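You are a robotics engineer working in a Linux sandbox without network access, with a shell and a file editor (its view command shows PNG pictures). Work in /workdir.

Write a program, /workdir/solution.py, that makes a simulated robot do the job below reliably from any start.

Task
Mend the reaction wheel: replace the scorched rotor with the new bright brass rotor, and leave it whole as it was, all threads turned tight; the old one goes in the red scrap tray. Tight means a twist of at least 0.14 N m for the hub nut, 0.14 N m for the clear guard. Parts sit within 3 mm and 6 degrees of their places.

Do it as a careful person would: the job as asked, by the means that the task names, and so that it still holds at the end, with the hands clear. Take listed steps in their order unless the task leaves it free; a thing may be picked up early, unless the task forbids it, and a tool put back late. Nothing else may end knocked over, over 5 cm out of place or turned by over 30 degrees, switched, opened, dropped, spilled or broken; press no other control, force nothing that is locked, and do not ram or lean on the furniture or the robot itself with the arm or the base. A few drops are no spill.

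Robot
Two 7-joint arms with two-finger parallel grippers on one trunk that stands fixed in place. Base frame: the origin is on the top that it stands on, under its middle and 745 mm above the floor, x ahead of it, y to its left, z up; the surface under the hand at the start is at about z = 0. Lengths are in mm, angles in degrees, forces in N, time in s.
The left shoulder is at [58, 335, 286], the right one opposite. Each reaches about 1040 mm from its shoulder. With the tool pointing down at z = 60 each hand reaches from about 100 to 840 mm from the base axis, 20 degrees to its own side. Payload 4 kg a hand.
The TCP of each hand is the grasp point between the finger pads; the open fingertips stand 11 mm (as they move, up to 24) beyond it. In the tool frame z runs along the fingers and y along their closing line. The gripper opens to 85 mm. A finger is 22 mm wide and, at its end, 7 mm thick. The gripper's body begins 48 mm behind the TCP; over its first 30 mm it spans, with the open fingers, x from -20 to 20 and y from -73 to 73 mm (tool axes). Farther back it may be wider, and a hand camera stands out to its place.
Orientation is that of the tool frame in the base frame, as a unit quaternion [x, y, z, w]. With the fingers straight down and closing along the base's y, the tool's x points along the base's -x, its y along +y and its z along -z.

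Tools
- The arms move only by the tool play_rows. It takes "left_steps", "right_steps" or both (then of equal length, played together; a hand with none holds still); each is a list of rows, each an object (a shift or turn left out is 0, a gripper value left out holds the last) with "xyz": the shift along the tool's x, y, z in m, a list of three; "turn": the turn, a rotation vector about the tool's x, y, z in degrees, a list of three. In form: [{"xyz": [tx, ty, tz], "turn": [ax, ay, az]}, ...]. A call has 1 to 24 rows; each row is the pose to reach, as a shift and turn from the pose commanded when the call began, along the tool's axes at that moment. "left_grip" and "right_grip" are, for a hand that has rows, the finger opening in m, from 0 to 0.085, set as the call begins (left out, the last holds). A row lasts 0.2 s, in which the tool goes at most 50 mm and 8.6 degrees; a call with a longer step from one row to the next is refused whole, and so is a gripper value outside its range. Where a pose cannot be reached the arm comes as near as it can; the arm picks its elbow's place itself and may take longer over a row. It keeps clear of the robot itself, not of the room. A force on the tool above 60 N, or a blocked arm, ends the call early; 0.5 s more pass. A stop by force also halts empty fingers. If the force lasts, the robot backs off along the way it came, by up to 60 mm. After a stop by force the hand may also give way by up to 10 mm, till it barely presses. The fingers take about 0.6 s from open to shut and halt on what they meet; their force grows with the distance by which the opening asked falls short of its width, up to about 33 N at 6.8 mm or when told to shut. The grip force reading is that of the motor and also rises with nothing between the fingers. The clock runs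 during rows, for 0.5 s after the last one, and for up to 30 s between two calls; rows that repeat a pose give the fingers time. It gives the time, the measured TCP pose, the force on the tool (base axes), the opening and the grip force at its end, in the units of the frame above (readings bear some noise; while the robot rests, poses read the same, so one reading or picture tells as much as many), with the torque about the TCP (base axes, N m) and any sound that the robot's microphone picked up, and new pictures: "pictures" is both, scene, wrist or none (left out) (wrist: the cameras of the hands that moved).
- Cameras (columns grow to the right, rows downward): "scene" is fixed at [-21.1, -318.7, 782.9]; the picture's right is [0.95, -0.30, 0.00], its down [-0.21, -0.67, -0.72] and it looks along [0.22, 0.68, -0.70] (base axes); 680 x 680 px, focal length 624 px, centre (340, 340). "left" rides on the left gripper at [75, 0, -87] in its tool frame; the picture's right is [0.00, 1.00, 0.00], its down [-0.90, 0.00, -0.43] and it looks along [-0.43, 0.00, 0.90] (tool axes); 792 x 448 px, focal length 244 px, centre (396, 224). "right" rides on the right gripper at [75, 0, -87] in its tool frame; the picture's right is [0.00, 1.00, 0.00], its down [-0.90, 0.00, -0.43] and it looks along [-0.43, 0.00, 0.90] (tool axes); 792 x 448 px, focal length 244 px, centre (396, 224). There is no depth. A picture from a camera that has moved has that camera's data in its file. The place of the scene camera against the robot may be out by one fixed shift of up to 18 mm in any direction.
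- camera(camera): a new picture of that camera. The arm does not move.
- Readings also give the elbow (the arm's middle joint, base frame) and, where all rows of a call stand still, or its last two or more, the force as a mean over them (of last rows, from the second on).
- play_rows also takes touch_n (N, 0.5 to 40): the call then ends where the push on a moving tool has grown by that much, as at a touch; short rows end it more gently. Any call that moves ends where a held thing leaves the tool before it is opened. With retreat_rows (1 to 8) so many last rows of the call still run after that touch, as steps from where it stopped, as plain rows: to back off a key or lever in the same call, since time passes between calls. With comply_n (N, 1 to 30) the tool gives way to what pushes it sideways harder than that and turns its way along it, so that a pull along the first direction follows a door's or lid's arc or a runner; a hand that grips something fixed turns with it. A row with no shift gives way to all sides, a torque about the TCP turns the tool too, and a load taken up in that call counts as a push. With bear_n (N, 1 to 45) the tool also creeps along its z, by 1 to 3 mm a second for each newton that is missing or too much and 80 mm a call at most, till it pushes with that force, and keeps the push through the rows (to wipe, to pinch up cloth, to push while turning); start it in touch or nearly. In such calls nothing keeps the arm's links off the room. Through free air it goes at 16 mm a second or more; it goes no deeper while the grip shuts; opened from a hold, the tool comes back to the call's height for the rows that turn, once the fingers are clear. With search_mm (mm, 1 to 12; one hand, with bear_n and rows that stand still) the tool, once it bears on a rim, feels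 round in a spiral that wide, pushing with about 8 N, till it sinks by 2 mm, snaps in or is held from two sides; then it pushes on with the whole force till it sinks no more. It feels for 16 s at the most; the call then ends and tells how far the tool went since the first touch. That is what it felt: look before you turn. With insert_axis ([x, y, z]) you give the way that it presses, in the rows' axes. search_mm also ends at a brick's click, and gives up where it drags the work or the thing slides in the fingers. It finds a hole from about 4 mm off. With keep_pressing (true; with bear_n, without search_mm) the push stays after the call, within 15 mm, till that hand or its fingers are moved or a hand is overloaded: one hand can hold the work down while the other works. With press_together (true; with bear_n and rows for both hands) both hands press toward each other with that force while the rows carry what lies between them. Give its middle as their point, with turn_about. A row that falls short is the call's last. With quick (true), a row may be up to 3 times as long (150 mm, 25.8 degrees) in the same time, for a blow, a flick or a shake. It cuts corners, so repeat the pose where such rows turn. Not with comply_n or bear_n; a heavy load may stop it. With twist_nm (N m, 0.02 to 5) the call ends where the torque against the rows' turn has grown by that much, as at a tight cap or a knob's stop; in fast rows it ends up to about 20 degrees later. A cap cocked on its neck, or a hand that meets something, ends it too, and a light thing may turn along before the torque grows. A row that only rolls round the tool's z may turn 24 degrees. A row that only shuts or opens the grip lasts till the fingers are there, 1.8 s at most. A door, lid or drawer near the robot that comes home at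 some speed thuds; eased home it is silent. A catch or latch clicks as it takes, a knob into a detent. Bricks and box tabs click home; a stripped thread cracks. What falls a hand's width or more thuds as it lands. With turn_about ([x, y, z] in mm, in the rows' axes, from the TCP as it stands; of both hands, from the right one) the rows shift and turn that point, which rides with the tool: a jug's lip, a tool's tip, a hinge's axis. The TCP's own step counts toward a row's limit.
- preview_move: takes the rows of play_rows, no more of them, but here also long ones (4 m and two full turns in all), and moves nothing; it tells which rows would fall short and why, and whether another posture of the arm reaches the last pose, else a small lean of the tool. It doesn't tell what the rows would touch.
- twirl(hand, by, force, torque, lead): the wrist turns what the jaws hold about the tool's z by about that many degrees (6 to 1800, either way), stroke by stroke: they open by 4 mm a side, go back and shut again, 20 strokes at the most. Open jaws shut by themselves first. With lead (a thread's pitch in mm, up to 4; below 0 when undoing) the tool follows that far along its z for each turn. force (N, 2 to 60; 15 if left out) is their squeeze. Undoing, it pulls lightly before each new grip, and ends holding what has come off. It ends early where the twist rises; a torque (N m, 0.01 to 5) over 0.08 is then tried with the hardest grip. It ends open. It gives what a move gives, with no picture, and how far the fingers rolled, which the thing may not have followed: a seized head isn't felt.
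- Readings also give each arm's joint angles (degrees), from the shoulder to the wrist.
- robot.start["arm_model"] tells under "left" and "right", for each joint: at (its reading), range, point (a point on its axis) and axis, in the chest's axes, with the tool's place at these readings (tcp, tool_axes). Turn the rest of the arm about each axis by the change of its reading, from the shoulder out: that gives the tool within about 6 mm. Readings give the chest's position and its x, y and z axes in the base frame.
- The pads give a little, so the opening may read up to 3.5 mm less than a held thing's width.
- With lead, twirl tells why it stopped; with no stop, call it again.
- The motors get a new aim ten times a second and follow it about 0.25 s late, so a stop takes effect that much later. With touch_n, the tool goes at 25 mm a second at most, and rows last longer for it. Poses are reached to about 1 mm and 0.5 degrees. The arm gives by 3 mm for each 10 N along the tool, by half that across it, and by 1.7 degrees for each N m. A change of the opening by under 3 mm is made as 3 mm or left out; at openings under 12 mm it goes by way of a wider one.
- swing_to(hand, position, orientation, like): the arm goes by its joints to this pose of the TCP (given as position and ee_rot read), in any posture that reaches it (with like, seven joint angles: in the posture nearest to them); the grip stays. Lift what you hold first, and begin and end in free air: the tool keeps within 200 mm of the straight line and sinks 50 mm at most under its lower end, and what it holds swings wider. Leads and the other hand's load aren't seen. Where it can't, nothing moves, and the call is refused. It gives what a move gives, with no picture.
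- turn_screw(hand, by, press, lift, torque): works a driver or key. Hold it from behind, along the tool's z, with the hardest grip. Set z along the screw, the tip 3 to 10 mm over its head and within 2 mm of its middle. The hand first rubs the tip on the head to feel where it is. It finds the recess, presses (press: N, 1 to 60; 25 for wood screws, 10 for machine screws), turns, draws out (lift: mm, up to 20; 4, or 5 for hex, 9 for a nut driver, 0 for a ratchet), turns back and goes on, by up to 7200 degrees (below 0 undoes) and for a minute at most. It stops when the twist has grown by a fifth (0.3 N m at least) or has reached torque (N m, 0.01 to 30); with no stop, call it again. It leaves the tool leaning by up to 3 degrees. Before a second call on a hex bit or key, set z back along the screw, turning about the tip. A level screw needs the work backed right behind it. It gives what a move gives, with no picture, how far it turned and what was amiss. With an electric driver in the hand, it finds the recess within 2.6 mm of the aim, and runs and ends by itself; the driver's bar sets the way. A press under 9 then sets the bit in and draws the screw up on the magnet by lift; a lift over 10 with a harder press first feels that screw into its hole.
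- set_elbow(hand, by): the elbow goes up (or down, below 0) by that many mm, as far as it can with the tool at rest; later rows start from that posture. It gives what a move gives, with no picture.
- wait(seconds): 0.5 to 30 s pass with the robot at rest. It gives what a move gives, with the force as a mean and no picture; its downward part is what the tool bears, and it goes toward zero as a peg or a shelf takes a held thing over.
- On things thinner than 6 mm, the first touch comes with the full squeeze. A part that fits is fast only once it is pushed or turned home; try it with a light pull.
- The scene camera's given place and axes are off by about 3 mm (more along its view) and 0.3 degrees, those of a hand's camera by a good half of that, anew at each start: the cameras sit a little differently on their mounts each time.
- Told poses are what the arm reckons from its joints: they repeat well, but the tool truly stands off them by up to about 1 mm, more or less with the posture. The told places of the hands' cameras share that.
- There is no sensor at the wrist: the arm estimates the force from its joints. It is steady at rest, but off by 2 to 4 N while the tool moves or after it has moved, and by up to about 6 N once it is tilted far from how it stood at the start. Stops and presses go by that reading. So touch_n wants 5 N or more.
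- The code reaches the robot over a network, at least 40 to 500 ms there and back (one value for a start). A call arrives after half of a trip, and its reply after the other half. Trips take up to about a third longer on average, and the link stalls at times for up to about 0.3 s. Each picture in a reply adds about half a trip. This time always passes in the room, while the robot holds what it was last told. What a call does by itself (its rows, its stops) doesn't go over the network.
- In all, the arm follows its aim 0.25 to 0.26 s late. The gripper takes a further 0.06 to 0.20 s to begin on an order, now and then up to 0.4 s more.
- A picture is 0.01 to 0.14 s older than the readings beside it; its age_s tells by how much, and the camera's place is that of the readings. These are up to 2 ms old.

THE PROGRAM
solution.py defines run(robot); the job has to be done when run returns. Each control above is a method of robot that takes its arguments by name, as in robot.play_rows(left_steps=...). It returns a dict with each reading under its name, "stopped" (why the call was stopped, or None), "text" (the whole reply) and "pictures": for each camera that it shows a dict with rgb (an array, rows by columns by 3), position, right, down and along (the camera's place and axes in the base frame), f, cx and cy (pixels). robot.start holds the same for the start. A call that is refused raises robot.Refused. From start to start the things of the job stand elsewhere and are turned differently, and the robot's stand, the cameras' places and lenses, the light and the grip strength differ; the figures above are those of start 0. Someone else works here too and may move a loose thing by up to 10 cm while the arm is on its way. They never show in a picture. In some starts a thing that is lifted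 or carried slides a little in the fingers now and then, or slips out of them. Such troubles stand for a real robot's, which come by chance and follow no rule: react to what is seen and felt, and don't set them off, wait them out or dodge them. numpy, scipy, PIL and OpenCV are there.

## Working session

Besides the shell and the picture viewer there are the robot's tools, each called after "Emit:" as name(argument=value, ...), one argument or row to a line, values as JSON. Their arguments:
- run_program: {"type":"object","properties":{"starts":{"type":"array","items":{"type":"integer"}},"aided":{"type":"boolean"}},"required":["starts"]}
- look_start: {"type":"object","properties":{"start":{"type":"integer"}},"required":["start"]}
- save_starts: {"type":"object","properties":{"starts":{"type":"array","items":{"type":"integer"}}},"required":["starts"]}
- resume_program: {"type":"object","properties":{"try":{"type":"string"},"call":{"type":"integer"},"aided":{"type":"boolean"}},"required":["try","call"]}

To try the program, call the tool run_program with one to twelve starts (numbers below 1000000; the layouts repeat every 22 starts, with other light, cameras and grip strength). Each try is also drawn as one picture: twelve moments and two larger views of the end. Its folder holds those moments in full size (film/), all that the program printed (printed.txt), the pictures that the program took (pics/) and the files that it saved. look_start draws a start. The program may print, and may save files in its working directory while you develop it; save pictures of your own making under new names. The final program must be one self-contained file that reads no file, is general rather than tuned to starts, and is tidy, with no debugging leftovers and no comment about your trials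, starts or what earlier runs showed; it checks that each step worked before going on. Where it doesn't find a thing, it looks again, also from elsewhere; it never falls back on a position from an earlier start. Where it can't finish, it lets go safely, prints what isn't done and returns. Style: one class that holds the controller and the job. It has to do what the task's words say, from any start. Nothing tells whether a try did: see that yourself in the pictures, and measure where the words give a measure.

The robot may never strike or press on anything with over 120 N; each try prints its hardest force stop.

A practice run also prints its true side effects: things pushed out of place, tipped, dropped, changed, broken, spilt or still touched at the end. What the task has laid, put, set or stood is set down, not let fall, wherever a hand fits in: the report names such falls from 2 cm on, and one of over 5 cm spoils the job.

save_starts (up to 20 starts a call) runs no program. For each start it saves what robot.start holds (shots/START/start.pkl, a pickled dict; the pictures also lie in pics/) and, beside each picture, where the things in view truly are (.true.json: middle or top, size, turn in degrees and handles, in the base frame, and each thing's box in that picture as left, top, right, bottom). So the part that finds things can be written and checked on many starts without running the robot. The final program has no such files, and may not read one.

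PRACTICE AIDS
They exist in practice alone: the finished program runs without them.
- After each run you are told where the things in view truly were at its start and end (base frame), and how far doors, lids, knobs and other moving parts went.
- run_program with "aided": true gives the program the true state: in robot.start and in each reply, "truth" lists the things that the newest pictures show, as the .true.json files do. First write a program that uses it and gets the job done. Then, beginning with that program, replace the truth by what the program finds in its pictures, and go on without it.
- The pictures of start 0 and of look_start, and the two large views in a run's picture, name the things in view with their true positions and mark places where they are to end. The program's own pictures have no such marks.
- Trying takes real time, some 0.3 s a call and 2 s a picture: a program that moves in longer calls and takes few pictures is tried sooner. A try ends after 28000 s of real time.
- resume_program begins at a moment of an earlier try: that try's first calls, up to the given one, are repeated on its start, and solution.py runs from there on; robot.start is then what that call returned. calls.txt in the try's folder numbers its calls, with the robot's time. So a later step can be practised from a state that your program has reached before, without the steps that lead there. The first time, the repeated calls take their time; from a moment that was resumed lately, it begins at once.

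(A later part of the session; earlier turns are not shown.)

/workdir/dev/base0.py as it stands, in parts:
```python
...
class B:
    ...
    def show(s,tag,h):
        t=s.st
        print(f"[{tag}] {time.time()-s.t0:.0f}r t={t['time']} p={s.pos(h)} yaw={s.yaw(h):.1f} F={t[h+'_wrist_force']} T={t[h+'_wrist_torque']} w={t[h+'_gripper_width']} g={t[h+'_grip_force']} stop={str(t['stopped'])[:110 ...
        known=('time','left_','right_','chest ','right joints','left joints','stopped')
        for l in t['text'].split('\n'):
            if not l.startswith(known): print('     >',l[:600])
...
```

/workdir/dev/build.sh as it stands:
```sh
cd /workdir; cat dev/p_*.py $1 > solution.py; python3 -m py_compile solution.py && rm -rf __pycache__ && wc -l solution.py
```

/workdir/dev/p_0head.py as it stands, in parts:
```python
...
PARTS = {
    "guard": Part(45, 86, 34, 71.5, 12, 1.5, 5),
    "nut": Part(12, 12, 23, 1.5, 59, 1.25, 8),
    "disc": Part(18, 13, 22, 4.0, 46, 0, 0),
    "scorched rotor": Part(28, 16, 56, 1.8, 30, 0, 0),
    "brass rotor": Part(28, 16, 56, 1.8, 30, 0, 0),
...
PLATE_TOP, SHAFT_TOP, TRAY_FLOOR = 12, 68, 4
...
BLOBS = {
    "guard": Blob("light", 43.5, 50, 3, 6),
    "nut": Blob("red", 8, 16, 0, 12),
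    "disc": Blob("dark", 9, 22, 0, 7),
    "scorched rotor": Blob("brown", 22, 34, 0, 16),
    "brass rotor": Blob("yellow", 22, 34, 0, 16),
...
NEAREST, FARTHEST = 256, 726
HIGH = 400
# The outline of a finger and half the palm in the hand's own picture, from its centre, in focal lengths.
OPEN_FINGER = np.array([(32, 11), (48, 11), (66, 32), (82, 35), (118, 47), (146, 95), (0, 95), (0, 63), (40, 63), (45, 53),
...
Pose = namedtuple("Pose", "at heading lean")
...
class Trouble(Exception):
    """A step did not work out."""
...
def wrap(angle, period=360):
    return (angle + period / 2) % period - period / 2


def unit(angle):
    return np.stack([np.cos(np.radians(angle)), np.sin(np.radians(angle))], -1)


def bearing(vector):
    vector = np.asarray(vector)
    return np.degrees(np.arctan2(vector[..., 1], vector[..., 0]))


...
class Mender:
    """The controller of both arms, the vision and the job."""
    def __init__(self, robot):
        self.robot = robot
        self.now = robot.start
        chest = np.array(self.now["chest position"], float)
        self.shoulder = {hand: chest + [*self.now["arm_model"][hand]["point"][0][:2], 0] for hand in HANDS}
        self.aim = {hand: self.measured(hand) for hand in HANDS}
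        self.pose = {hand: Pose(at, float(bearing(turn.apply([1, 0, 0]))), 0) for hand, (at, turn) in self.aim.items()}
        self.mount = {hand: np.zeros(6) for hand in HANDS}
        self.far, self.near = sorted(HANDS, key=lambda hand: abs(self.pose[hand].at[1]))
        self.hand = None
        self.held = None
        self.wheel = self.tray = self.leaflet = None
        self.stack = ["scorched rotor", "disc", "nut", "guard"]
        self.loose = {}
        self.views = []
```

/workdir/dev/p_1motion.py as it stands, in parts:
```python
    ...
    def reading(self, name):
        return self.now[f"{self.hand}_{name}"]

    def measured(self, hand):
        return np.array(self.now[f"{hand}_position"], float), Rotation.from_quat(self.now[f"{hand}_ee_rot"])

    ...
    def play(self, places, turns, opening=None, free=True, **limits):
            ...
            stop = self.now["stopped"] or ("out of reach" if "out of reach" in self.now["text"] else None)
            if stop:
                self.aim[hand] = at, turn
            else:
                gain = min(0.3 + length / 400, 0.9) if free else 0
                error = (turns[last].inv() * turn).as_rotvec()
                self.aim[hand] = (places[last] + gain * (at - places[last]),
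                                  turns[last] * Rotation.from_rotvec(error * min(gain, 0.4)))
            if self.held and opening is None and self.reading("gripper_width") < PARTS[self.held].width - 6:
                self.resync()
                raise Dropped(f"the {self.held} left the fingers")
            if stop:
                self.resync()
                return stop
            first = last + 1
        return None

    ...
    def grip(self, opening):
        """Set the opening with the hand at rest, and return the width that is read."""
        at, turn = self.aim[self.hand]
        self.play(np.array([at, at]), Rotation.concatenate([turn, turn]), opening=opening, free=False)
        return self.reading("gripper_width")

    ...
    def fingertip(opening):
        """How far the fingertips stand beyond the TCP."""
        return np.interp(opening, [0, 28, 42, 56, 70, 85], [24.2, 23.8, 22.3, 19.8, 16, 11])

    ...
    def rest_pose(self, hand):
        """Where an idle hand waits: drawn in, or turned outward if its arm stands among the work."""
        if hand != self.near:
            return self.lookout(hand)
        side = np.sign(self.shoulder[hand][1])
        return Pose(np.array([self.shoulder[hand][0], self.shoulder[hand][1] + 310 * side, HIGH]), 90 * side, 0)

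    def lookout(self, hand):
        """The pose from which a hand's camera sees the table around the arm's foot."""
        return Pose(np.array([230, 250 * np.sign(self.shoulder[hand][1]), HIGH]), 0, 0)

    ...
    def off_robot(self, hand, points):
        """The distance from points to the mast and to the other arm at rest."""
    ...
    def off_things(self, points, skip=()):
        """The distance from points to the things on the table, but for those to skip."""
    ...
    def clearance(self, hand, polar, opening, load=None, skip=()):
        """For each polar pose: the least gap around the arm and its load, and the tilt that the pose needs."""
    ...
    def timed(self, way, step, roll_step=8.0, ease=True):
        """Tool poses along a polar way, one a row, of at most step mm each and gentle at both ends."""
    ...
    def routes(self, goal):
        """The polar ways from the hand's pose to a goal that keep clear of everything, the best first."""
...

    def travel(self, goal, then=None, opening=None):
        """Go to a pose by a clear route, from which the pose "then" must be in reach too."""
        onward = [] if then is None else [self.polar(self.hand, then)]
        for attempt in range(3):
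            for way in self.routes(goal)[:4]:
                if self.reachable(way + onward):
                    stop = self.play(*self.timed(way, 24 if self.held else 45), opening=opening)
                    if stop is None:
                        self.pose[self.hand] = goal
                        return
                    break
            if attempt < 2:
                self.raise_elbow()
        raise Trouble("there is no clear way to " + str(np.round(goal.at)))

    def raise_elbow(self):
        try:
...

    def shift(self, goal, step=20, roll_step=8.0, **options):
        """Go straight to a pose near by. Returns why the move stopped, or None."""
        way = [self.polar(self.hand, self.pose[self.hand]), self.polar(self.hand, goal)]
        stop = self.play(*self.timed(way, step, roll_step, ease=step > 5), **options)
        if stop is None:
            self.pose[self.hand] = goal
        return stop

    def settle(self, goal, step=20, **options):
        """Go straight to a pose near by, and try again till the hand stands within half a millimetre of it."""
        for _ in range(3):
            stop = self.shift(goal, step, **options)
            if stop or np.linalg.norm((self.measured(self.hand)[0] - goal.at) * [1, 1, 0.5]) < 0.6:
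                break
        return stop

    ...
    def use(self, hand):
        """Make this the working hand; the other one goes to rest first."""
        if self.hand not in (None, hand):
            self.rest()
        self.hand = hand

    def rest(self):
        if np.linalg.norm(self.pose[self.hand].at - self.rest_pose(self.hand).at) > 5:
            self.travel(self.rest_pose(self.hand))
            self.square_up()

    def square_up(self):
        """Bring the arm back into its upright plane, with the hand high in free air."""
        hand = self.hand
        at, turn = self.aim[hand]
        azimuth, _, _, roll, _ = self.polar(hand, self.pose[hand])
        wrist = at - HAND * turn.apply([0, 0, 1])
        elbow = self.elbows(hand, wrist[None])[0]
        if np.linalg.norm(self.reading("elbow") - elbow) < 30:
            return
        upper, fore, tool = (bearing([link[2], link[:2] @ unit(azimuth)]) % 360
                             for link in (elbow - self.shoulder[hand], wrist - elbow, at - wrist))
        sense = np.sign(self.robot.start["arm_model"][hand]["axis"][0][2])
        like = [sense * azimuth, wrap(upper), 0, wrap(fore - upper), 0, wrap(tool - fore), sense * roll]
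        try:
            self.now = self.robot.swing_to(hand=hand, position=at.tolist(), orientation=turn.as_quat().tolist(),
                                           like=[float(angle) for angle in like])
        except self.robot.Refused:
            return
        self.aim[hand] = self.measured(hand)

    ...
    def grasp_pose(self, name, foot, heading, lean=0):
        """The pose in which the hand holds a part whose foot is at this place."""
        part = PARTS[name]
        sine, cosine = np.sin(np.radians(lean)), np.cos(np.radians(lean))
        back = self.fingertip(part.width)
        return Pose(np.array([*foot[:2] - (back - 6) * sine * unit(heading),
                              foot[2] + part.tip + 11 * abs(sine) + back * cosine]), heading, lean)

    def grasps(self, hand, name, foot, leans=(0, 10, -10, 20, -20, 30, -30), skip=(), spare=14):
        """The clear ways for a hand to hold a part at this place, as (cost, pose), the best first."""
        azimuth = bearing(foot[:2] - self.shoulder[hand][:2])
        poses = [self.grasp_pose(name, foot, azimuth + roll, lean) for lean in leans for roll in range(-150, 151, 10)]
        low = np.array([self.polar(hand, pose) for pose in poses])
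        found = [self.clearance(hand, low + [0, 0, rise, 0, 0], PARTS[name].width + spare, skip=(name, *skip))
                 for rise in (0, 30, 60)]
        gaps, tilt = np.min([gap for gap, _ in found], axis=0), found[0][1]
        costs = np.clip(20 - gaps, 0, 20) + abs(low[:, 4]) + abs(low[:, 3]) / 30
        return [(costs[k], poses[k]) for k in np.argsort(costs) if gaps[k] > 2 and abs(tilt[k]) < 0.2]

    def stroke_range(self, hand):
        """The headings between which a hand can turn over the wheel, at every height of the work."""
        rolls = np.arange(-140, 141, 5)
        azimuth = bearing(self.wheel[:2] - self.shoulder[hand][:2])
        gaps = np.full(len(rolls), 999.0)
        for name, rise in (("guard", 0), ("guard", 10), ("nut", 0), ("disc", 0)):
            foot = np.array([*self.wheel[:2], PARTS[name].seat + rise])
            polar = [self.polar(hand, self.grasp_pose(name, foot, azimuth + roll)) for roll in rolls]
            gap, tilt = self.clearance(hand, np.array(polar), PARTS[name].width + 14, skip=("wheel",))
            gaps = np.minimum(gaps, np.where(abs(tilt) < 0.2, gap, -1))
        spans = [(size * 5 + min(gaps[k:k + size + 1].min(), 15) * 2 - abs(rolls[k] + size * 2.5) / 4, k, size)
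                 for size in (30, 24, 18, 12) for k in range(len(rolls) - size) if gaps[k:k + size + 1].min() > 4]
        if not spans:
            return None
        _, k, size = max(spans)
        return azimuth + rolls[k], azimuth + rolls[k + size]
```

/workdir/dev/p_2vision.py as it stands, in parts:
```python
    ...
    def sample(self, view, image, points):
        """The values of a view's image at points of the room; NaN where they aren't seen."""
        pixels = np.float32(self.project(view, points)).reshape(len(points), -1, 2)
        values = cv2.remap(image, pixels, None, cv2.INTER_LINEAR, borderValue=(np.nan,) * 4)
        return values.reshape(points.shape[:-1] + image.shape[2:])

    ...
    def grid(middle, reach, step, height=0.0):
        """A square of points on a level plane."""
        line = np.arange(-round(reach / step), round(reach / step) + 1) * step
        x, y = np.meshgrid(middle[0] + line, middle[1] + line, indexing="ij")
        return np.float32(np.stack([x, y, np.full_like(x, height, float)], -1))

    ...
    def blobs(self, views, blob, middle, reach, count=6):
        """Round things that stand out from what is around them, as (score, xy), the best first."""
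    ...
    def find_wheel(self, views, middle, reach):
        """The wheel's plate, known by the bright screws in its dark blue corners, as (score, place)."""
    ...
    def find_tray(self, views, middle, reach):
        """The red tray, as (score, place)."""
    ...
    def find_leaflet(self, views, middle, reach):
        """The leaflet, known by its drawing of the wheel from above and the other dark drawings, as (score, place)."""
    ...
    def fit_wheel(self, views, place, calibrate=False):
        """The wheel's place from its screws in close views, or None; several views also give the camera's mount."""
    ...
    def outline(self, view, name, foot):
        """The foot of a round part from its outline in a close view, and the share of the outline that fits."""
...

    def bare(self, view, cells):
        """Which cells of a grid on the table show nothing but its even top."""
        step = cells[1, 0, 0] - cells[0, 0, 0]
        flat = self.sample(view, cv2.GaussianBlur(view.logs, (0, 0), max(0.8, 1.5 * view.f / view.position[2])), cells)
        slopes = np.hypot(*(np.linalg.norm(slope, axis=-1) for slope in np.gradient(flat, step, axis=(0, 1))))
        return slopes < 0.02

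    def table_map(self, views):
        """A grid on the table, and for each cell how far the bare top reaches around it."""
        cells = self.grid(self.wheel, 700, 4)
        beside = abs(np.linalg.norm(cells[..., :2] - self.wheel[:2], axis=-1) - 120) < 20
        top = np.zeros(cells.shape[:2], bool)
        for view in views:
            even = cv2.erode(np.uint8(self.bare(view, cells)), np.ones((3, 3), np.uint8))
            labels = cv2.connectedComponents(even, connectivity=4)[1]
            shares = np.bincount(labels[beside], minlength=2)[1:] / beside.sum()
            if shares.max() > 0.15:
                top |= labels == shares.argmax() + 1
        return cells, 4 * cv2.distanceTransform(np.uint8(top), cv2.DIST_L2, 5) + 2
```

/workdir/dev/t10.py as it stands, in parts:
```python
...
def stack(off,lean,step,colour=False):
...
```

View /workdir/start0/pics/000_scene.png

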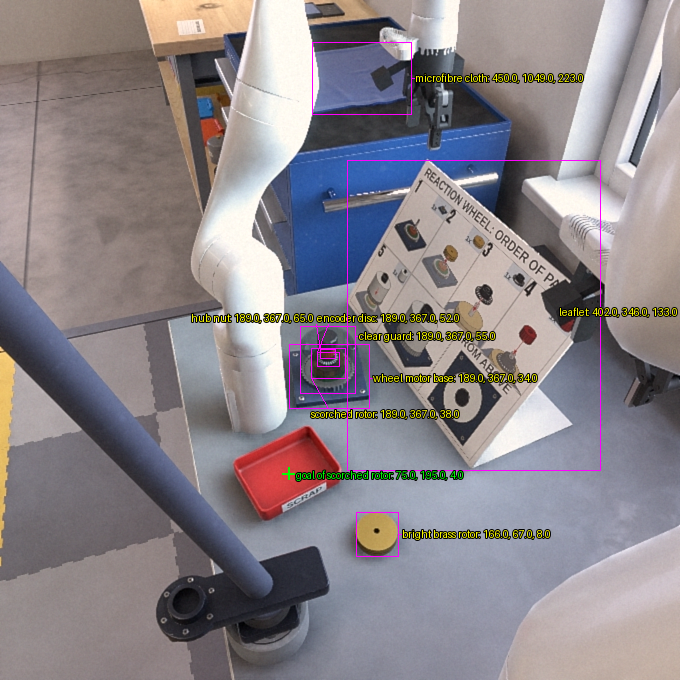

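```bash
cd /workdir; cat dev/t12.py | head -40; ls runs; cat runs/011_start5/printed.txt | cut -c1-220 | tail -40
```

```text
from data import *
ims=[]
for d in RUNS:
    n,P,T=get(d);m=mender(n);m.wheel=T['wheel']
    V=[view(m,P,k) for k in ('back_'+m.far,'up_'+m.near,'back_'+m.near,'rest')]
    cells,room=m.table_map(V)
    im=np.nan_to_num(np.exp(m.sample(V[2],V[2].logs,cells))-12).astype(np.uint8)[:,:,::-1].copy()
    im[room>3]=im[room>3]*.6+np.array([0,100,0]);im[room>55,2]=200
    im=np.ascontiguousarray(im[::-1,::-1][25:-25,25:-25]);cv2.putText(im,str(n),(5,20),0,.6,(0,255,255),2);ims.append(im)
    v=view(m,P,'tray');s,t=m.find_tray([v],T['tray'][:2]+[30,50],130);print(n,'%.2f'%s,(t-T['tray'])[:2].round(),end='; ')
ims+=[ims[0]*0]*2
cv2.imwrite('/workdir/tmp/s.png',np.vstack([np.hstack(ims[k:k+6]) for k in range(0,24,6)]))
003_start5
004_start5
005_start5
006_start5
007_start5
008_start5
009_start5
010_start5
011_start5
012_start0
012_start1
012_start2
012_start3
013_start0
013_start1
013_start10
013_start3
014_start11
014_start12
014_start13
014_start14
014_start15
014_start2
014_start4
014_start5
014_start6
014_start7
014_start8
014_start9
015_start16
015_start17
015_start18
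015_start19
015_start20
015_start21
015_start22
015_start23
015_start25
015_start32
     T hub [233.0, 149.0, 6.0] y7.0 t0 [0.0, 12.0] | motor [138.0, 80.0, 34.0] y-54.0 t0 [0.0, 68.0]
[grip] 127r t=579.6 p=[137.6  81.1  93.7] yaw=-114.3 F=[0.4, -0.1, 1.1] T=[0.03, 0.03, -0.19] w=34.0 g=0.1 stop=None
[go] 129r t=581.0 p=[137.9  80.5 189.9] yaw=-114.3 F=[-0.7, 0.7, 1.6] T=[-0.15, 0.0, -0.24] w=54.7 g=0.1 stop=None
[go] 133r t=585.5 p=[137.6  81.4 189.8] yaw=30.0 F=[0.3, 1.3, 0.7] T=[-0.17, 0.02, -0.08] w=54.7 g=0.0 stop=None
   axis 4 (138.57+79.35j) -54.1 [0.06 0.07 0.03 0.08]
[go] 136r t=587.4 p=[ 125.7 -105.8  190.6] yaw=29.8 F=[0.4, 1.2, 1.4] T=[-0.18, 0.21, -0.1] w=54.7 g=0.1 stop=None
     T clear [125.0, -105.0, 43.0] y19.0 t0 [0.0, 86.0] | motor [138.0, 80.0, 34.0] y-54.0 t0 [0.0, 68.0]
[go] 140r t=590.6 p=[ 124.5 -105.7   95. ] yaw=-59.9 F=[0.5, -0.2, 1.8] T=[0.08, 0.1, -0.13] w=54.7 g=0.0 stop=None
[go] 141r t=591.4 p=[ 125.3 -105.8   96.2] yaw=-59.7 F=[-0.4, -1.2, 1.1] T=[0.23, -0.01, -0.22] w=54.7 g=0.1 stop=None
[grip] 144r t=592.7 p=[ 124.9 -105.6   95.9] yaw=-59.7 F=[0.4, -0.7, 1.3] T=[0.23, 0.1, -0.18] w=33.3 g=40.0 stop=None
[grip] 145r t=594.0 p=[ 124.9 -105.7   95.8] yaw=-59.7 F=[0.6, -1.3, 1.1] T=[0.24, 0.12, -0.2] w=55.8 g=0.1 stop=None
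[go] 149r t=597.0 p=[ 125.6 -105.3   94.9] yaw=30.0 F=[-1.0, -0.1, 0.5] T=[-0.01, -0.18, 0.01] w=55.8 g=0.0 stop=None
[grip] 152r t=598.7 p=[ 125.6 -105.2   94.9] yaw=29.9 F=[-1.6, 0.2, 0.3] T=[0.01, -0.18, 0.0] w=33.3 g=39.8 stop=None
     T clear [125.0, -106.0, 43.0] y19.0 t0 [0.0, 86.0] | motor [138.0, 80.0, 34.0] y-54.0 t0 [0.0, 68.0]
[go] 155r t=600.1 p=[ 125.6 -106.5  190.2] yaw=29.9 F=[-0.3, -0.7, -1.2] T=[0.15, 0.05, -0.13] w=33.3 g=40.0 stop=None
[go] 158r t=602.1 p=[137.8  80.3 190.4] yaw=-20.0 F=[-0.5, -0.7, -0.7] T=[0.22, -0.07, -0.09] w=33.3 g=39.8 stop=None
     T clear [137.0, 81.0, 138.0] y-31.0 t0 [95.0, 181.0] | motor [138.0, 80.0, 34.0] y-54.0 t0 [0.0, 68.0]
[go] 162r t=603.5 p=[138.8  78.  134.8] yaw=-19.9 F=[1.3, 1.1, -1.3] T=[-0.17, 0.24, -0.15] w=33.3 g=40.2 stop=None
[go] 163r t=604.3 p=[138.9  79.2 134.9] yaw=-19.9 F=[0.9, 1.0, -0.8] T=[-0.19, 0.2, -0.13] w=33.3 g=40.1 stop=None
[go] 167r t=607.2 p=[138.7  79.6 111.6] yaw=-19.9 F=[-0.4, -0.4, 1.1] T=[-0.07, -0.02, 0.01] w=33.3 g=39.7 stop=stopped in row 11 (right hand): the force on the tool changed by as much as was asked; the commanded pose no
     T clear [138.0, 80.0, 60.0] y-31.0 t0 [17.0, 103.0] | motor [138.0, 80.0, 34.0] y-54.0 t0 [0.0, 68.0]
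[turn] 180r t=611.0 p=[137.   80.2 110.9] yaw=159.9 F=[-3.4, 1.3, 2.3] T=[-0.09, -0.07, -0.2] w=33.3 g=39.8 stop=None
     T clear [138.0, 80.0, 59.0] y149.0 t0 [16.0, 102.0] | motor [138.0, 80.0, 34.0] y-54.0 t0 [0.0, 68.0]
[pull] 184r t=612.2 p=[138.9  78.8 111.2] yaw=159.9 F=[-1.0, 0.6, -7.9] T=[-0.1, 0.0, -0.2] w=33.3 g=40.1 stop=None
[back] 186r t=613.0 p=[138.9  79.3 111.2] yaw=159.9 F=[0.2, -1.5, -2.4] T=[-0.2, -0.05, -0.21] w=33.3 g=39.5 stop=None
[grip] 187r t=614.1 p=[139.1  79.3 111.3] yaw=159.9 F=[0.3, 0.1, 0.8] T=[-0.05, -0.04, -0.2] w=48.3 g=0.0 stop=None
[return] 191r t=617.6 p=[138.3  79.2 110.5] yaw=-19.9 F=[0.5, 0.2, 1.7] T=[-0.06, 0.11, -0.13] w=48.3 g=0.0 stop=None
[grip] 193r t=619.3 p=[138.3  79.7 110.8] yaw=-20.0 F=[-0.9, 2.3, 2.3] T=[-0.2, 0.07, -0.18] w=33.3 g=39.8 stop=None
[turn] 198r t=621.8 p=[139.2  80.5 110.9] yaw=-68.2 F=[-1.4, 2.8, 2.1] T=[-0.34, -0.03, -0.1] w=33.3 g=39.7 stop=stopped in row 6 (right hand): the torque grew by the amount asked; the commanded pose is now the measured 
     T clear [140.0, 79.0, 59.0] y101.0 t0 [16.0, 102.0] | motor [140.0, 79.0, 34.0] y-53.0 t0 [0.0, 68.0]
[wait] 202r t=623.1 p=[139.2  80.5 110.9] yaw=-68.1 F=[-1.1, 2.0, 1.7] T=[-0.36, -0.01, -0.11] w=33.3 g=40.2 stop=None
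[more] 208r t=624.7 p=[139.2  80.6 110.9] yaw=-70.7 F=[0.1, 1.1, 1.8] T=[-0.24, 0.11, -0.06] w=33.3 g=39.7 stop=None
     T clear [140.0, 79.0, 59.0] y98.0 t0 [16.0, 102.0] | motor [140.0, 79.0, 34.0] y-53.0 t0 [0.0, 68.0]
[more] 213r t=626.5 p=[139.3  80.6 110.9] yaw=-73.6 F=[-0.1, -0.1, 0.8] T=[-0.09, 0.02, -0.08] w=33.3 g=39.8 stop=None
     T clear [140.0, 79.0, 59.0] y95.0 t0 [16.0, 102.0] | motor [140.0, 79.0, 34.0] y-53.0 t0 [0.0, 68.0]
[more] 218r t=628.4 p=[139.4  80.6 110.8] yaw=-76.6 F=[-0.7, -0.5, 1.3] T=[-0.04, -0.03, 0.01] w=33.3 g=39.6 stop=None
     T clear [140.0, 79.0, 59.0] y92.0 t0 [16.0, 102.0] | motor [140.0, 79.0, 34.0] y-53.0 t0 [0.0, 68.0]
[grip] 222r t=630.2 p=[139.4  80.6 110.8] yaw=-76.6 F=[-0.8, -0.6, 1.2] T=[-0.03, -0.04, -0.02] w=48.3 g=0.0 stop=None
[go] 223r t=631.4 p=[138.4  79.4 190.4] yaw=-76.8 F=[-0.3, -0.4, 0.8] T=[-0.06, -0.02, -0.18] w=48.3 g=0.1 stop=None
     T clear [140.0, 79.0, 59.0] y92.0 t0 [16.0, 102.0] | hub [233.0, 149.0, 6.0] y7.0 t0 [0.0, 12.0] | encoder [140.0, 79.0, 52.0] y-59.0 t0 [46.0, 59.0] | scorched [282.0, 311.0, 12.0] y-53.0 t0 [4.0, 20.0] | brass [14
```

```bash
cd /workdir; python3 - <<'E'
s=open('dev/p_1motion.py').read()
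a=s.index('    def travel(self'); b=s.index('    def shift(self')
s=s[:a]+'''    def travel(self, goal, then=None, opening=None):
        """Go to a pose by a clear route, from which the pose "then" must be in reach too. Returns whether it did."""
        onward = [] if then is None else [self.polar(self.hand, then)]
        for _ in range(2):
            way = next((way for way in self.routes(goal)[:5] if self.reachable(way + onward)), None)
            if way is None:
                break
            stop = self.play(*self.timed(way, 24 if self.held else 45), opening=opening)
            if stop is None:
                self.pose[self.hand] = goal
                return True
            if stop != "out of reach":
                raise Trouble("the arm met something on its way")
        return False

'''+s[b:]
a=s.index('    def rest(self)'); b=s.index('    def square_up')
s=s[:a]+'''    def rest(self):
        goal = self.rest_pose(self.hand)
        if np.linalg.norm(self.pose[self.hand].at - goal.at) > 5:
            if not self.travel(goal):
                raise Trouble(f"the {self.hand} hand has no clear way to its rest")
            self.square_up()

'''+s[b:]
a=s.index('    def stroke_range')
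s=s[:a]+'''    def stroke_ranges(self, hand):
        """The ranges of headings through which a hand can turn over the wheel, as (worth, low, high), the best first."""
        rolls = np.arange(-140, 141, 10)
        azimuth = bearing(self.wheel[:2] - self.shoulder[hand][:2])
        gaps = np.full(len(rolls), 999.0)
        for name, rise in (("guard", 0), ("guard", 10), ("nut", 0), ("disc", 0)):
            polar = [self.polar(hand, self.wheel_pose(name, rise, azimuth + roll)) for roll in rolls]
            gap, tilt = self.clearance(hand, np.array(polar), PARTS[name].width + 14, skip=("wheel",))
            gaps = np.minimum(gaps, np.where(abs(tilt) < 0.2, gap, -1))
        return sorted(((size * 10 + min(gaps[k:k + size + 1].min(), 25) * 2 - abs(rolls[k] + size * 5) / 4,
                        azimuth + rolls[k], azimuth + rolls[k + size])
                       for size in (15, 12, 9, 6) for k in range(len(rolls) - size) if gaps[k:k + size + 1].min() > 4),
                      reverse=True)
'''
s=s.replace('''    def grasps(self, hand''','''    def wheel_pose(self, name, rise, heading):
        """The pose in which the hand holds a part on the wheel's axis, so far over its seat."""
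        return self.grasp_pose(name, np.array([*self.wheel[:2], PARTS[name].seat + rise]), heading)

    def grasps(self, hand''')
s=s.replace('''        back = self.fingertip(part.width)
        return Pose(np.array([*foot[:2] - (back - 6) * sine * unit(heading),''','''        back = self.fingertip(part.width)
        ahead = (back - 6) * sine + (self.offset if name == self.held else 0)
        return Pose(np.array([*foot[:2] - ahead * unit(heading),''')
s=s.replace('''self.reading("gripper_width") < PARTS[self.held].width - 6:''','''(
                    "left the tool" in (stop or "") or self.reading("gripper_width") < PARTS[self.held].width - 6):''')
open('dev/p_1motion.py','w').write(s)
s=open('dev/p_0head.py').read()
s=s.replace('''        self.hand = None
        self.held = None
''','''        self.hand = self.main = self.span = None
        self.held, self.offset = None, 0
''').replace('''        self.views = []
''','''        self.table = None
        self.barred = []
''')
open('dev/p_0head.py','w').write(s)
E
cat > dev/p_3look.py <<'E'

    # ---------------------------------------------------------------- looking around

    def survey(self):
        """Look over the table with both hands' cameras and find the things of the job."""
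        views = []
        for hand in (self.far, self.near):
            self.use(hand)
            self.shift(self.raised(HIGH - self.pose[hand].at[2]), 40)
            if hand == self.near:
                views.append(self.snap())
            if self.travel(self.lookout(hand)):
                views.append(self.snap())
        self.rest()
        views.append(self.snap())
        others = self.other_lookouts()
        while not self.recognise(views, sure=bool(others)) and others:
            for hand, pose in others[:2]:
                self.use(hand)
                if self.travel(pose):
                    views.append(self.snap())
            others = others[2:]
        for name, place in (("wheel", self.wheel), ("tray", self.tray), ("brass rotor", self.loose.get("brass rotor"))):
            if place is None:
                raise Trouble(f"the {name} is nowhere to be seen")
        self.table = self.table_map(views)

    def other_lookouts(self):
        """More poses from which to look over the table, as (hand, pose)."""
        side = np.sign(self.shoulder[self.near][1])
        return [(hand, Pose(np.array([x, y * side, HIGH]), heading * side, 0))
                for hand, x, y, heading in ((self.near, 270, 545, 45), (self.near, 330, 60, 0),
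                                            (self.far, 330, -60, 0), (self.far, 230, -250, 50))]

    def recognise(self, views, sure):
        """Take from views of the whole table what they show. Returns whether that is everything."""
        least = 0.3 if sure else 0.12
        score, place = self.find_wheel(views, TABLE_MIDDLE, TABLE_REACH)
        self.wheel = place if score > least else None
        score, place = self.find_tray(views, TABLE_MIDDLE, TABLE_REACH)
        self.tray = place if score > least else None
        score, place = self.blobs(views, BLOBS["brass rotor"], TABLE_MIDDLE, TABLE_REACH)[0]
        self.loose = {"brass rotor": np.r_[place, 0]} if score > least + 0.25 else {}
        if self.wheel is None:
            return False
        score, place = self.find_leaflet(views, self.wheel, 560)
        self.leaflet = place if score > 0.3 else None
        return bool(self.loose) and self.tray is not None and self.leaflet is not None

    def hover(self, point, pose, rises=(60, 100, 160)):
        """Bring the camera over a point, as near as can be to straight over it, the hand turned as in this pose."""
        opening = None if self.held else 85
        for rise, back in itertools.product(rises, (CAMERA_OFFSET, CAMERA_OFFSET / 2, 0)):
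            goal = Pose(np.array([*point[:2] - back * unit(pose.heading), pose.at[2] + rise]), pose.heading, pose.lean)
            polar = self.polar(self.hand, goal)
            gap, tilt = self.clearance(self.hand, polar, opening or PARTS[self.held].width, self.held)
            if gap[0] > (10 if back else 2) and abs(tilt[0]) < 12 and abs(polar[3]) < 160:
                if self.travel(goal, opening=opening):
                    return True
        return False

    def take_stand(self):
        """Choose the hand and the range of headings for the work on the wheel, and bring the hand over it."""
        ranges = {hand: self.stroke_ranges(hand) for hand in HANDS}
        for hand in sorted((hand for hand in HANDS if ranges[hand]), key=lambda hand: -ranges[hand][0][0]):
            self.use(hand)
            for _, low, high in ranges[hand][:30]:
                above = Pose(np.array([*self.wheel[:2], OVER_WHEEL]), (low + high) / 2, 0)
                if self.travel(above, opening=85) and all(
                        self.reachable([self.polar(hand, pose) for pose in (above, above._replace(heading=end),
                                                                            self.wheel_pose("disc", 0, end))])
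                        for end in (low, high)):
                    self.main, self.span = hand, (low, high)
                    return
        raise Trouble("no hand can work on the wheel")

    def calibrate(self):
        """Measure the wheel from three sides, and with it how the working hand's camera sits on its mount."""
        for _ in range(4):
            self.take_stand()
            views, old = [], self.wheel
            for heading in (np.mean(self.span), self.span[1], self.span[0]):
                self.shift(self.pose[self.hand]._replace(heading=heading))
                views.append(self.snap())
            place = self.fit_wheel(views, self.find_wheel(views, old, 130)[1], calibrate=True)
            if place is None:
                self.rest()
                self.survey()
            else:
                self.wheel = place
                if np.linalg.norm(place[:2] - old[:2]) < 15:
                    return
        raise Trouble("the wheel can't be made out from near by")

    def see_wheel(self):
        """Measure the wheel anew from where the hand is. Returns whether its screws were seen."""
        view = self.snap()
        place = self.fit_wheel([view], self.wheel)
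        if place is None:
            place = self.fit_wheel([view], self.find_wheel([view], self.wheel, 130)[1])
        if place is not None:
            self.wheel = place
        return place is not None

    def sight_wheel(self, name, heading):
        """Measure the wheel from a pose that is high enough to bring this part over it, or else from beside it."""
        self.use(self.main)
        for turn, rise in ((0, 0), (0, 0), (1, 20), (-1, 20), (0, 110), (0, 0)):
            old = self.wheel
            pose = self.wheel_pose(name, OVER_SHAFT - PARTS[name].seat + rise, heading + 45 * turn)
            if (self.hover(old, pose, (0, 30)) if self.held else self.travel(pose)) and self.see_wheel():
                if np.linalg.norm(self.wheel[:2] - old[:2]) < 15:
                    return
        raise Trouble("the wheel isn't where it was")

    def see_part(self, name, middle, reach, heights=(0,)):
        """The foot of a loose part in a new view from where the hand is, or None."""
        view, blob, fits = self.snap(), BLOBS[name], []
        for height in heights:
            raised = blob._replace(foot=blob.foot + height, top=blob.top + height)
            for score, xy in self.blobs([view], raised, middle, reach, count=3):
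                if score > 0.1:
                    fits.append(self.outline(view, name, np.r_[xy, height]))
        foot, share = max(fits, key=lambda fit: fit[1], default=(None, 0))
        return foot if share > 0.6 else None

    def sight_part(self, name, pose):
        """Look at a loose part from close above. Returns whether it lies where it was thought to."""
        old = self.loose[name]
        for rises in ((60, 100), (160, 220)):
            if self.hover(old, pose, rises):
                foot = self.see_part(name, old, 130)
                if foot is not None:
                    self.loose[name] = foot
                    return rises[0] < 100 and np.linalg.norm(foot - old) < 12
        raise Trouble(f"the {name} isn't where it was")

    def sight_tray(self, pose):
        """Look at the tray from above. Returns whether it stands where it was thought to."""
        old = self.tray
        for rises in ((110, 150), (200, 260)):
            if self.hover(old, pose, rises):
                score, place = self.find_tray([self.snap()], old, 130)
                if score > 0.12:
                    self.tray = place
                    return np.linalg.norm(place[:2] - old[:2]) < 12 and abs(wrap(place[2] - old[2], 180)) < 8
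        raise Trouble("the tray isn't where it was")
E
cat > dev/p_4skills.py <<'E'

    # ---------------------------------------------------------------- taking and setting down

    def lower(self, pose, force=6):
        """Go down to a pose by feel. Returns how far over it the hand touched something, or None if it didn't."""
        stop = self.shift(pose, 2.5, touch_n=force, free=False)
        return None if stop is None else self.pose[self.hand].at[2] - pose.at[2]

    def clasp(self, name):
        """Shut the fingers on a part, and check by their width that they have it."""
        if not -4 < self.grip(0) - PARTS[name].width < 2:
            self.grip(PARTS[name].width + 14)
            raise Trouble(f"the fingers didn't get the {name}")

    def take(self, name, foot, heading, lean=0):
        """Come down on a part whose foot is at this place, and grip it."""
        part = PARTS[name]
        pose = self.grasp_pose(name, foot, heading, lean)
        above = self.raised(part.height - part.tip + 8, pose)
        if not self.travel(self.raised(15, above), then=pose, opening=part.width + 14):
            raise Trouble(f"there is no clear way to the {name}")
        self.settle(above)
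        if (self.lower(pose, 8) or 0) > 2:
            self.shift(self.raised(30))
            raise Trouble(f"the fingers came down on something at the {name}")
        self.settle(pose)
        self.clasp(name)

    def hold(self, name, foot):
        """Note that the fingers now carry a part that stood at this place."""
        pose = self.pose[self.hand]
        slip = self.grasp_pose(name, foot, pose.heading, pose.lean).at - self.measured(self.hand)[0]
        self.held, self.offset = name, float(slip[:2] @ unit(pose.heading))

    def let_go(self, spare=14):
        """Open the fingers and draw them up clear of the part."""
        part, self.held = PARTS[self.held], None
        self.grip(part.width + spare)
        self.shift(self.raised(part.height - part.tip + 20), 10)

    def set_down(self, foot, heading, lean, spare=14):
        """Stand the held part on a level surface at this place. Returns whether the surface was found."""
        name = self.held
        pose = self.grasp_pose(name, foot, heading, lean)
        if not self.travel(self.raised(40, pose), then=pose):
            return False
        self.settle(self.raised(18, pose))
        touch = self.lower(self.raised(-6, pose))
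        if touch is None or touch > 6 + 11:
            self.shift(self.raised(40, pose))
            return False
        self.loose[name] = foot + [*(self.measured(self.hand)[0] - pose.at)[:2], 0]
        self.let_go(spare)
        return True

    def free_spots(self, name, users):
        """Bare places on the table at which each (hand, lean) can hold a part, as (foot, pose of the first)."""
        radius = PARTS[name].radius
        cells, room = (np.float64(field[::4, ::4]) for field in self.table)
        gaps = np.min([self.off_things(cells + [0, 0, 2], (name,)), self.off_robot(self.hand, cells + [0, 0, 2])], axis=0)
        gaps = np.min([gaps, room] + [np.linalg.norm(cells[..., :2] - xy, axis=-1) - 30 for xy in self.barred], axis=0)
        gaps, cells = gaps.ravel() - radius, cells.reshape(-1, 3)
        wanted = 85 if name == "guard" else 55
        costs = np.linalg.norm(cells[:, :2] - self.wheel[:2], axis=1) / 3 + np.clip(wanted - gaps, 0, None) * 2
        for hand, _ in users:
            reach = np.linalg.norm(cells[:, :2] - self.shoulder[hand][:2], axis=1)
            costs += np.clip(300 - reach, 0, None) + np.clip(reach - 600, 0, None)
        tried = []
        for k in np.argsort(costs):
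            if gaps[k] > 12 and len(tried) < 60 and all(np.linalg.norm(cells[k] - cell) > 25 for cell in tried):
                tried.append(cells[k])
                grasps = [self.grasps(hand, name, cells[k], (lean,)) for hand, lean in users]
                if all(found and found[0][0] - abs(found[0][1].lean) < 8 for found in grasps):
                    yield cells[k], grasps[0][0][1]

    def park(self, *takers):
        """Set the held part down on a bare spot from which each (hand, lean) can take it again."""
        name, lean = self.held, self.pose[self.hand].lean
        for foot, pose in itertools.islice(self.free_spots(name, [(self.hand, lean), *takers]), 6):
            if self.hover(foot, pose):
                cells = self.grid(foot, PARTS[name].radius + 10, 3)
                if self.vacant(self.snap(), cells) and self.set_down(foot, pose.heading, lean):
                    return
            self.barred.append(foot[:2])
        raise Trouble(f"there is no free spot for the {name}")

    def fetch(self, name, hand, lean=0):
        """Get a loose part into this hand at this lean; one that lies out of that reach is first moved."""
        for _ in range(8):
            options = [(cost + 100 * ((taker, pose.lean) != (hand, lean)) + 5 * (taker != hand), taker, pose)
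                       for taker in HANDS for cost, pose in self.grasps(taker, name, self.loose[name])]
            if not options:
                raise Trouble(f"no hand can get at the {name}")
            _, taker, pose = min(options, key=lambda option: option[0])
            self.use(taker)
            if self.sight_part(name, pose):
                self.take(name, self.loose[name], pose.heading, pose.lean)
                self.hold(name, self.loose.pop(name))
                self.shift(self.raised(25), 8)
                if (taker, pose.lean) == (hand, lean):
                    return
                self.park((hand, lean))
        raise Trouble(f"the {name} can't be fetched")

    # ---------------------------------------------------------------- threads

    def regrip(self, name, rise, heading, look=False):
        """Open, roll to a heading, and grip a threaded part anew, so far over its seat."""
        self.grip(PARTS[name].width + 14)
        self.shift(self.wheel_pose(name, rise, heading), roll_step=14)
        if look:
            self.see_wheel()
        self.settle(self.wheel_pose(name, rise, heading))
        self.clasp(name)

    def roll(self, by, climb, step=10, **limits):
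        """Turn what the fingers grip, anticlockwise seen from above. Returns why it stopped and how far it got."""
        pose = self.pose[self.hand]
        stop = self.shift(self.raised(climb, pose._replace(heading=pose.heading + by)), roll_step=step, free=False, **limits)
        turned = by / 2 + wrap(self.pose[self.hand].heading - pose.heading - by / 2)
        return stop, turned

    def comes_along(self):
        """Pull lightly at what the fingers grip. Returns whether it follows; if not, the hand goes back."""
        pose, height, force = self.pose[self.hand], self.reading("position")[2], self.reading("wrist_force")[2]
        self.shift(self.raised(3.5, pose), 2, free=False)
        follows = self.reading("position")[2] - height > 1.8 and self.reading("wrist_force")[2] - force > -4.5
        if not follows:
            self.shift(pose, 2, free=False)
        return follows

    def unscrew(self, name, rise=0.0):
        """Undo a threaded part, stroke by stroke, till it is free in the fingers."""
        part, (low, high) = PARTS[name], self.span
        climb = part.pitch * (high - low) / 360
        self.take(name, np.array([*self.wheel[:2], part.seat + rise]), low)
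        for stroke in range(int(1.6 * part.thread / climb)):
            if stroke:
                self.regrip(name, rise, low, look=stroke % 3 == 1)
            self.roll(high - low, climb + 0.4)
            rise = min(rise + climb, part.thread)
            if rise > 0.7 * part.thread and self.comes_along():
                return
        self.grip(part.width + 14)
        raise Trouble(f"the {name} doesn't come off")

    def screw_on(self, name):
        """Start the held part on its thread, and turn it home, stroke by stroke."""
        part, (low, high) = PARTS[name], self.span
        climb = part.pitch * (high - low) / 360
        self.bring_over_shaft(name, high)
        touch = self.lower(self.wheel_pose(name, part.thread - 5, high))
        if touch is None or touch > 5 + 10:
            raise Trouble(f"the {name} didn't meet its thread")
        self.shift(self.raised(-1.2), 2, free=False)
        self.roll(low - high, -climb)
        if self.comes_along():
            raise Trouble(f"the {name} didn't catch its thread")
        self.held = None
        self.stack.append(name)
        rise = part.thread - climb
        for stroke in range(int(1.6 * part.thread / climb)):
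            self.regrip(name, rise, high, look=stroke % 3 == 0)
            stop, turned = self.roll(low - high, -climb, 10 if rise > 2 * climb else 5, twist_nm=TWIST)
            rise = max(rise + part.pitch * turned / 360, 0)
            if stop and self.is_tight(name, rise):
                self.grip(part.width + 14)
                self.shift(self.raised(part.height - part.tip + 20), 10)
                return
        raise Trouble(f"the {name} doesn't get tight")

    def is_tight(self, name, rise):
        """Grip a threaded part anew and turn it slowly. Returns whether it stands against the twist at once."""
        self.regrip(name, rise, np.mean(self.span))
        stop, turned = self.roll(-24, 0, 1, twist_nm=TWIST)
        return stop is not None and turned > -15

    # ---------------------------------------------------------------- the shaft

    def bring_over_shaft(self, name, heading):
        """Bring the held part onto the wheel's axis, a little over the shaft's end."""
        self.sight_wheel(name, heading)
        pose = self.wheel_pose(name, OVER_SHAFT - PARTS[name].seat, heading)
        if not self.travel(pose):
            raise Trouble("there is no clear way to the wheel")
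        start = PARTS[name].seat + PARTS[name].thread if PARTS[name].thread else SHAFT_TOP
        self.settle(self.raised(start + 13 - OVER_SHAFT, pose), 8)

    def slide_on(self, name):
        """Put the held part on the shaft, and let it down to its seat."""
        heading = np.mean(self.span)
        self.bring_over_shaft(name, heading)
        touch = self.lower(self.wheel_pose(name, -5, heading))
        if touch is None or touch > 5 + 10:
            raise Trouble(f"the {name} doesn't go on the shaft")
        self.stack.append(name)
        self.let_go()

    def take_off(self, name):
        """Take the topmost part off the wheel."""
        part = PARTS[name]
        heading = self.span[0] if part.thread else np.mean(self.span)
        self.sight_wheel(name, heading)
        if part.thread:
            self.unscrew(name)
        else:
            self.take(name, np.array([*self.wheel[:2], part.seat]), heading)
        self.hold(name, np.array([*self.wheel[:2], 0]))
        self.stack.remove(name)
        heading = self.pose[self.hand].heading
        self.shift(self.wheel_pose(name, OVER_SHAFT - part.seat, heading), 5 if name == "guard" else 2.5, free=False)
E
cat > dev/p_5job.py <<'E'

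    # ---------------------------------------------------------------- the job

    def scrap(self, name):
        """Lay a part in the middle of the tray."""
        for _ in range(5):
            foot = np.array([*self.tray[:2], TRAY_FLOOR])
            options = [(cost + 8 * ((hand, pose.lean) != (self.hand, self.pose[self.hand].lean)), hand, pose)
                       for hand in HANDS for cost, pose in self.grasps(hand, name, foot, spare=8)]
            if not options:
                raise Trouble("no hand can get into the tray")
            _, hand, pose = min(options, key=lambda option: option[0])
            if self.held and (hand, pose.lean) != (self.hand, self.pose[self.hand].lean):
                self.park((hand, pose.lean))
            if not self.held:
                self.fetch(name, hand, pose.lean)
            if self.sight_tray(pose) and self.set_down(np.array([*self.tray[:2], TRAY_FLOOR]), pose.heading, pose.lean, 8):
                return
        raise Trouble(f"the {name} can't be laid in the tray")

    def mend(self):
        self.survey()
        self.calibrate()
        for name in ("guard", "nut", "disc"):
            self.take_off(name)
            self.park()
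        self.take_off("scorched rotor")
        self.scrap("scorched rotor")
        for name in ("brass rotor", "disc", "nut", "guard"):
            self.fetch(name, self.main)
            if PARTS[name].thread:
                self.screw_on(name)
            else:
                self.slide_on(name)
        self.rest()


def run(robot):
    Mender(robot).mend()
E
python3 - <<'E'
s=open('/workdir/dev/p_0head.py').read()
s=s.replace('''HIGH = 400
''','''CAMERA_OFFSET = 75
# Heights: of a resting hand, of an empty hand over the closed wheel, of a part's foot over the shaft.
HIGH, OVER_WHEEL, OVER_SHAFT = 400, 135, 88
TABLE_MIDDLE, TABLE_REACH = (100, 0), 680
TWIST = 0.35
''')
open('/workdir/dev/p_0head.py','w').write(s)
s=open('/workdir/dev/p_2vision.py').read()
a=s.index('    def bare(self'); b=s.index('    def table_map')
s=s[:a]+'''    def unevenness(self, view, cells):
        """How fast the colour changes at each cell of a grid on the table; NaN where it isn't seen."""
        step = cells[1, 0, 0] - cells[0, 0, 0]
        flat = self.sample(view, cv2.GaussianBlur(view.logs, (0, 0), max(0.8, 1.5 * view.f / view.position[2])), cells)
        return np.hypot(*(np.linalg.norm(slope, axis=-1) for slope in np.gradient(flat, step, axis=(0, 1))))

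    def vacant(self, view, cells):
        """Whether a view shows no thing and no edge on this patch of the table."""
        return np.mean(self.unevenness(view, cells) > 0.05) < 0.01

'''+s[b:].replace('self.bare(view, cells)','self.unevenness(view, cells) < 0.02')
open('/workdir/dev/p_2vision.py','w').write(s)
E
cat > dev/dbg.py <<'E'


import time, pickle, traceback
np.set_printoptions(precision=1, suppress=True, linewidth=200)
ALIAS = {'wheel motor base': 'wheel', 'bright brass rotor': 'brass rotor', 'encoder disc': 'disc', 'hub nut': 'nut', 'clear guard': 'guard', 'scrap': 'tray', 'scorched rotor': 'scorched rotor'}
class Dbg(Mender):
    t0 = time.time(); T = {}; n = 0
    def log(self, *a):
        with open('log.txt', 'a') as f: print(f"[{time.time()-self.t0:.0f}r t={self.now['time']}]", *a, file=f)
    def say(self, *a):
        print(f"[t={self.now['time']:.0f}]", *a, flush=True); self.log('##', *a)
    def state(self):
        return (f"{self.hand[0]} p={np.array(self.reading('position'))} h={bearing(self.measured(self.hand)[1].apply([1,0,0])):.0f} F={np.array(self.reading('wrist_force'))} "
                f"Tz={self.reading('wrist_torque')[2]} w={self.reading('gripper_width')} el={np.array(self.reading('elbow')).astype(int)}")
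    def snap(self):
        r = self.robot.camera(camera=self.hand); Dbg.n += 1
        for t in r.get('truth', []):
            if t['name'] in ALIAS: self.T[ALIAS[t['name']]] = t
        st = dict(now={k: v for k, v in self.now.items() if k not in ('pictures', 'truth')}, held=self.held, hand=self.hand, mount=dict(self.mount), wheel=self.wheel, loose=dict(self.loose), tray=self.tray, truth=r.get('truth'))
        p = dict(r['pictures'][self.hand]); p['rgb'] = cv2.imencode('.png', p['rgb'])[1]
        pickle.dump({'pic': p, 'st': st}, open(f'v{Dbg.n:03d}.pkl', 'wb'))
        self.log('snap', Dbg.n, ' | '.join(f"{ALIAS[t['name']]} {t['centre']} y{t.get('yaw')}" for t in r.get('truth', []) if t['name'] in ALIAS and 'centre' in t))
        return self.view(self.hand, r['pictures'][self.hand])
    def play(self, places, turns, **k):
        try: stop = super().play(places, turns, **k)
        except Dropped: self.log('   DROP', self.state(), self.now['text'][-300:]); raise
        snd = [l for l in self.now['text'].split('\n') if 'sound' in l or 'heard' in l]
        self.log('   play', len(places), {a: b for a, b in k.items() if b is not None and a != 'free'} or '', self.state(), (stop or '')[:110], snd or '')
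        return stop
    def reachable(self, way):
        ok = super().reachable(way)
        if not ok: self.log('not reachable', way[-1])
        return ok
def wrapped(name, loud):
    def f(self, *a, **k):
        short = lambda v: v if isinstance(v, (str, bool, type(None))) else (np.round(v, 1) if isinstance(v, (float, np.ndarray)) and np.size(v) < 7 else (f'({v.at},{v.heading:.0f},{v.lean})' if isinstance(v, Pose) else (tuple(map(short, v)) if isinstance(v, tuple) and not isinstance(v, View) else (v if isinstance(v, int) else '.'))))
        (self.say if loud else self.log)('>', name, *map(short, a))
        r = getattr(Mender, name)(self, *a, **k)
        if r is not None: self.log('<', name, short(r))
        if name in ('see_wheel', 'calibrate'): self.log('  wheel', self.wheel, 'mount', self.mount[self.hand].round(2).tolist(), 'span', self.span)
        if name == 'survey': self.log('  found', self.wheel, self.tray, self.loose, self.leaflet)
        return r
    return f
for name in 'take_off scrap screw_on slide_on'.split(): setattr(Dbg, name, wrapped(name, False))
for name in 'survey calibrate see_wheel see_part sight_part sight_tray hover fetch park take set_down lower comes_along is_tight roll vacant outline'.split(): setattr(Dbg, name, wrapped(name, False))

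def run(robot):
    d = Dbg(robot)
    try: d.mend()
    except Exception as e: d.say('FAILED', traceback.format_exc()[-700:])
    d.say('end')
E
sh dev/build.sh dev/dbg.py
```

```text
1151 solution.py
```

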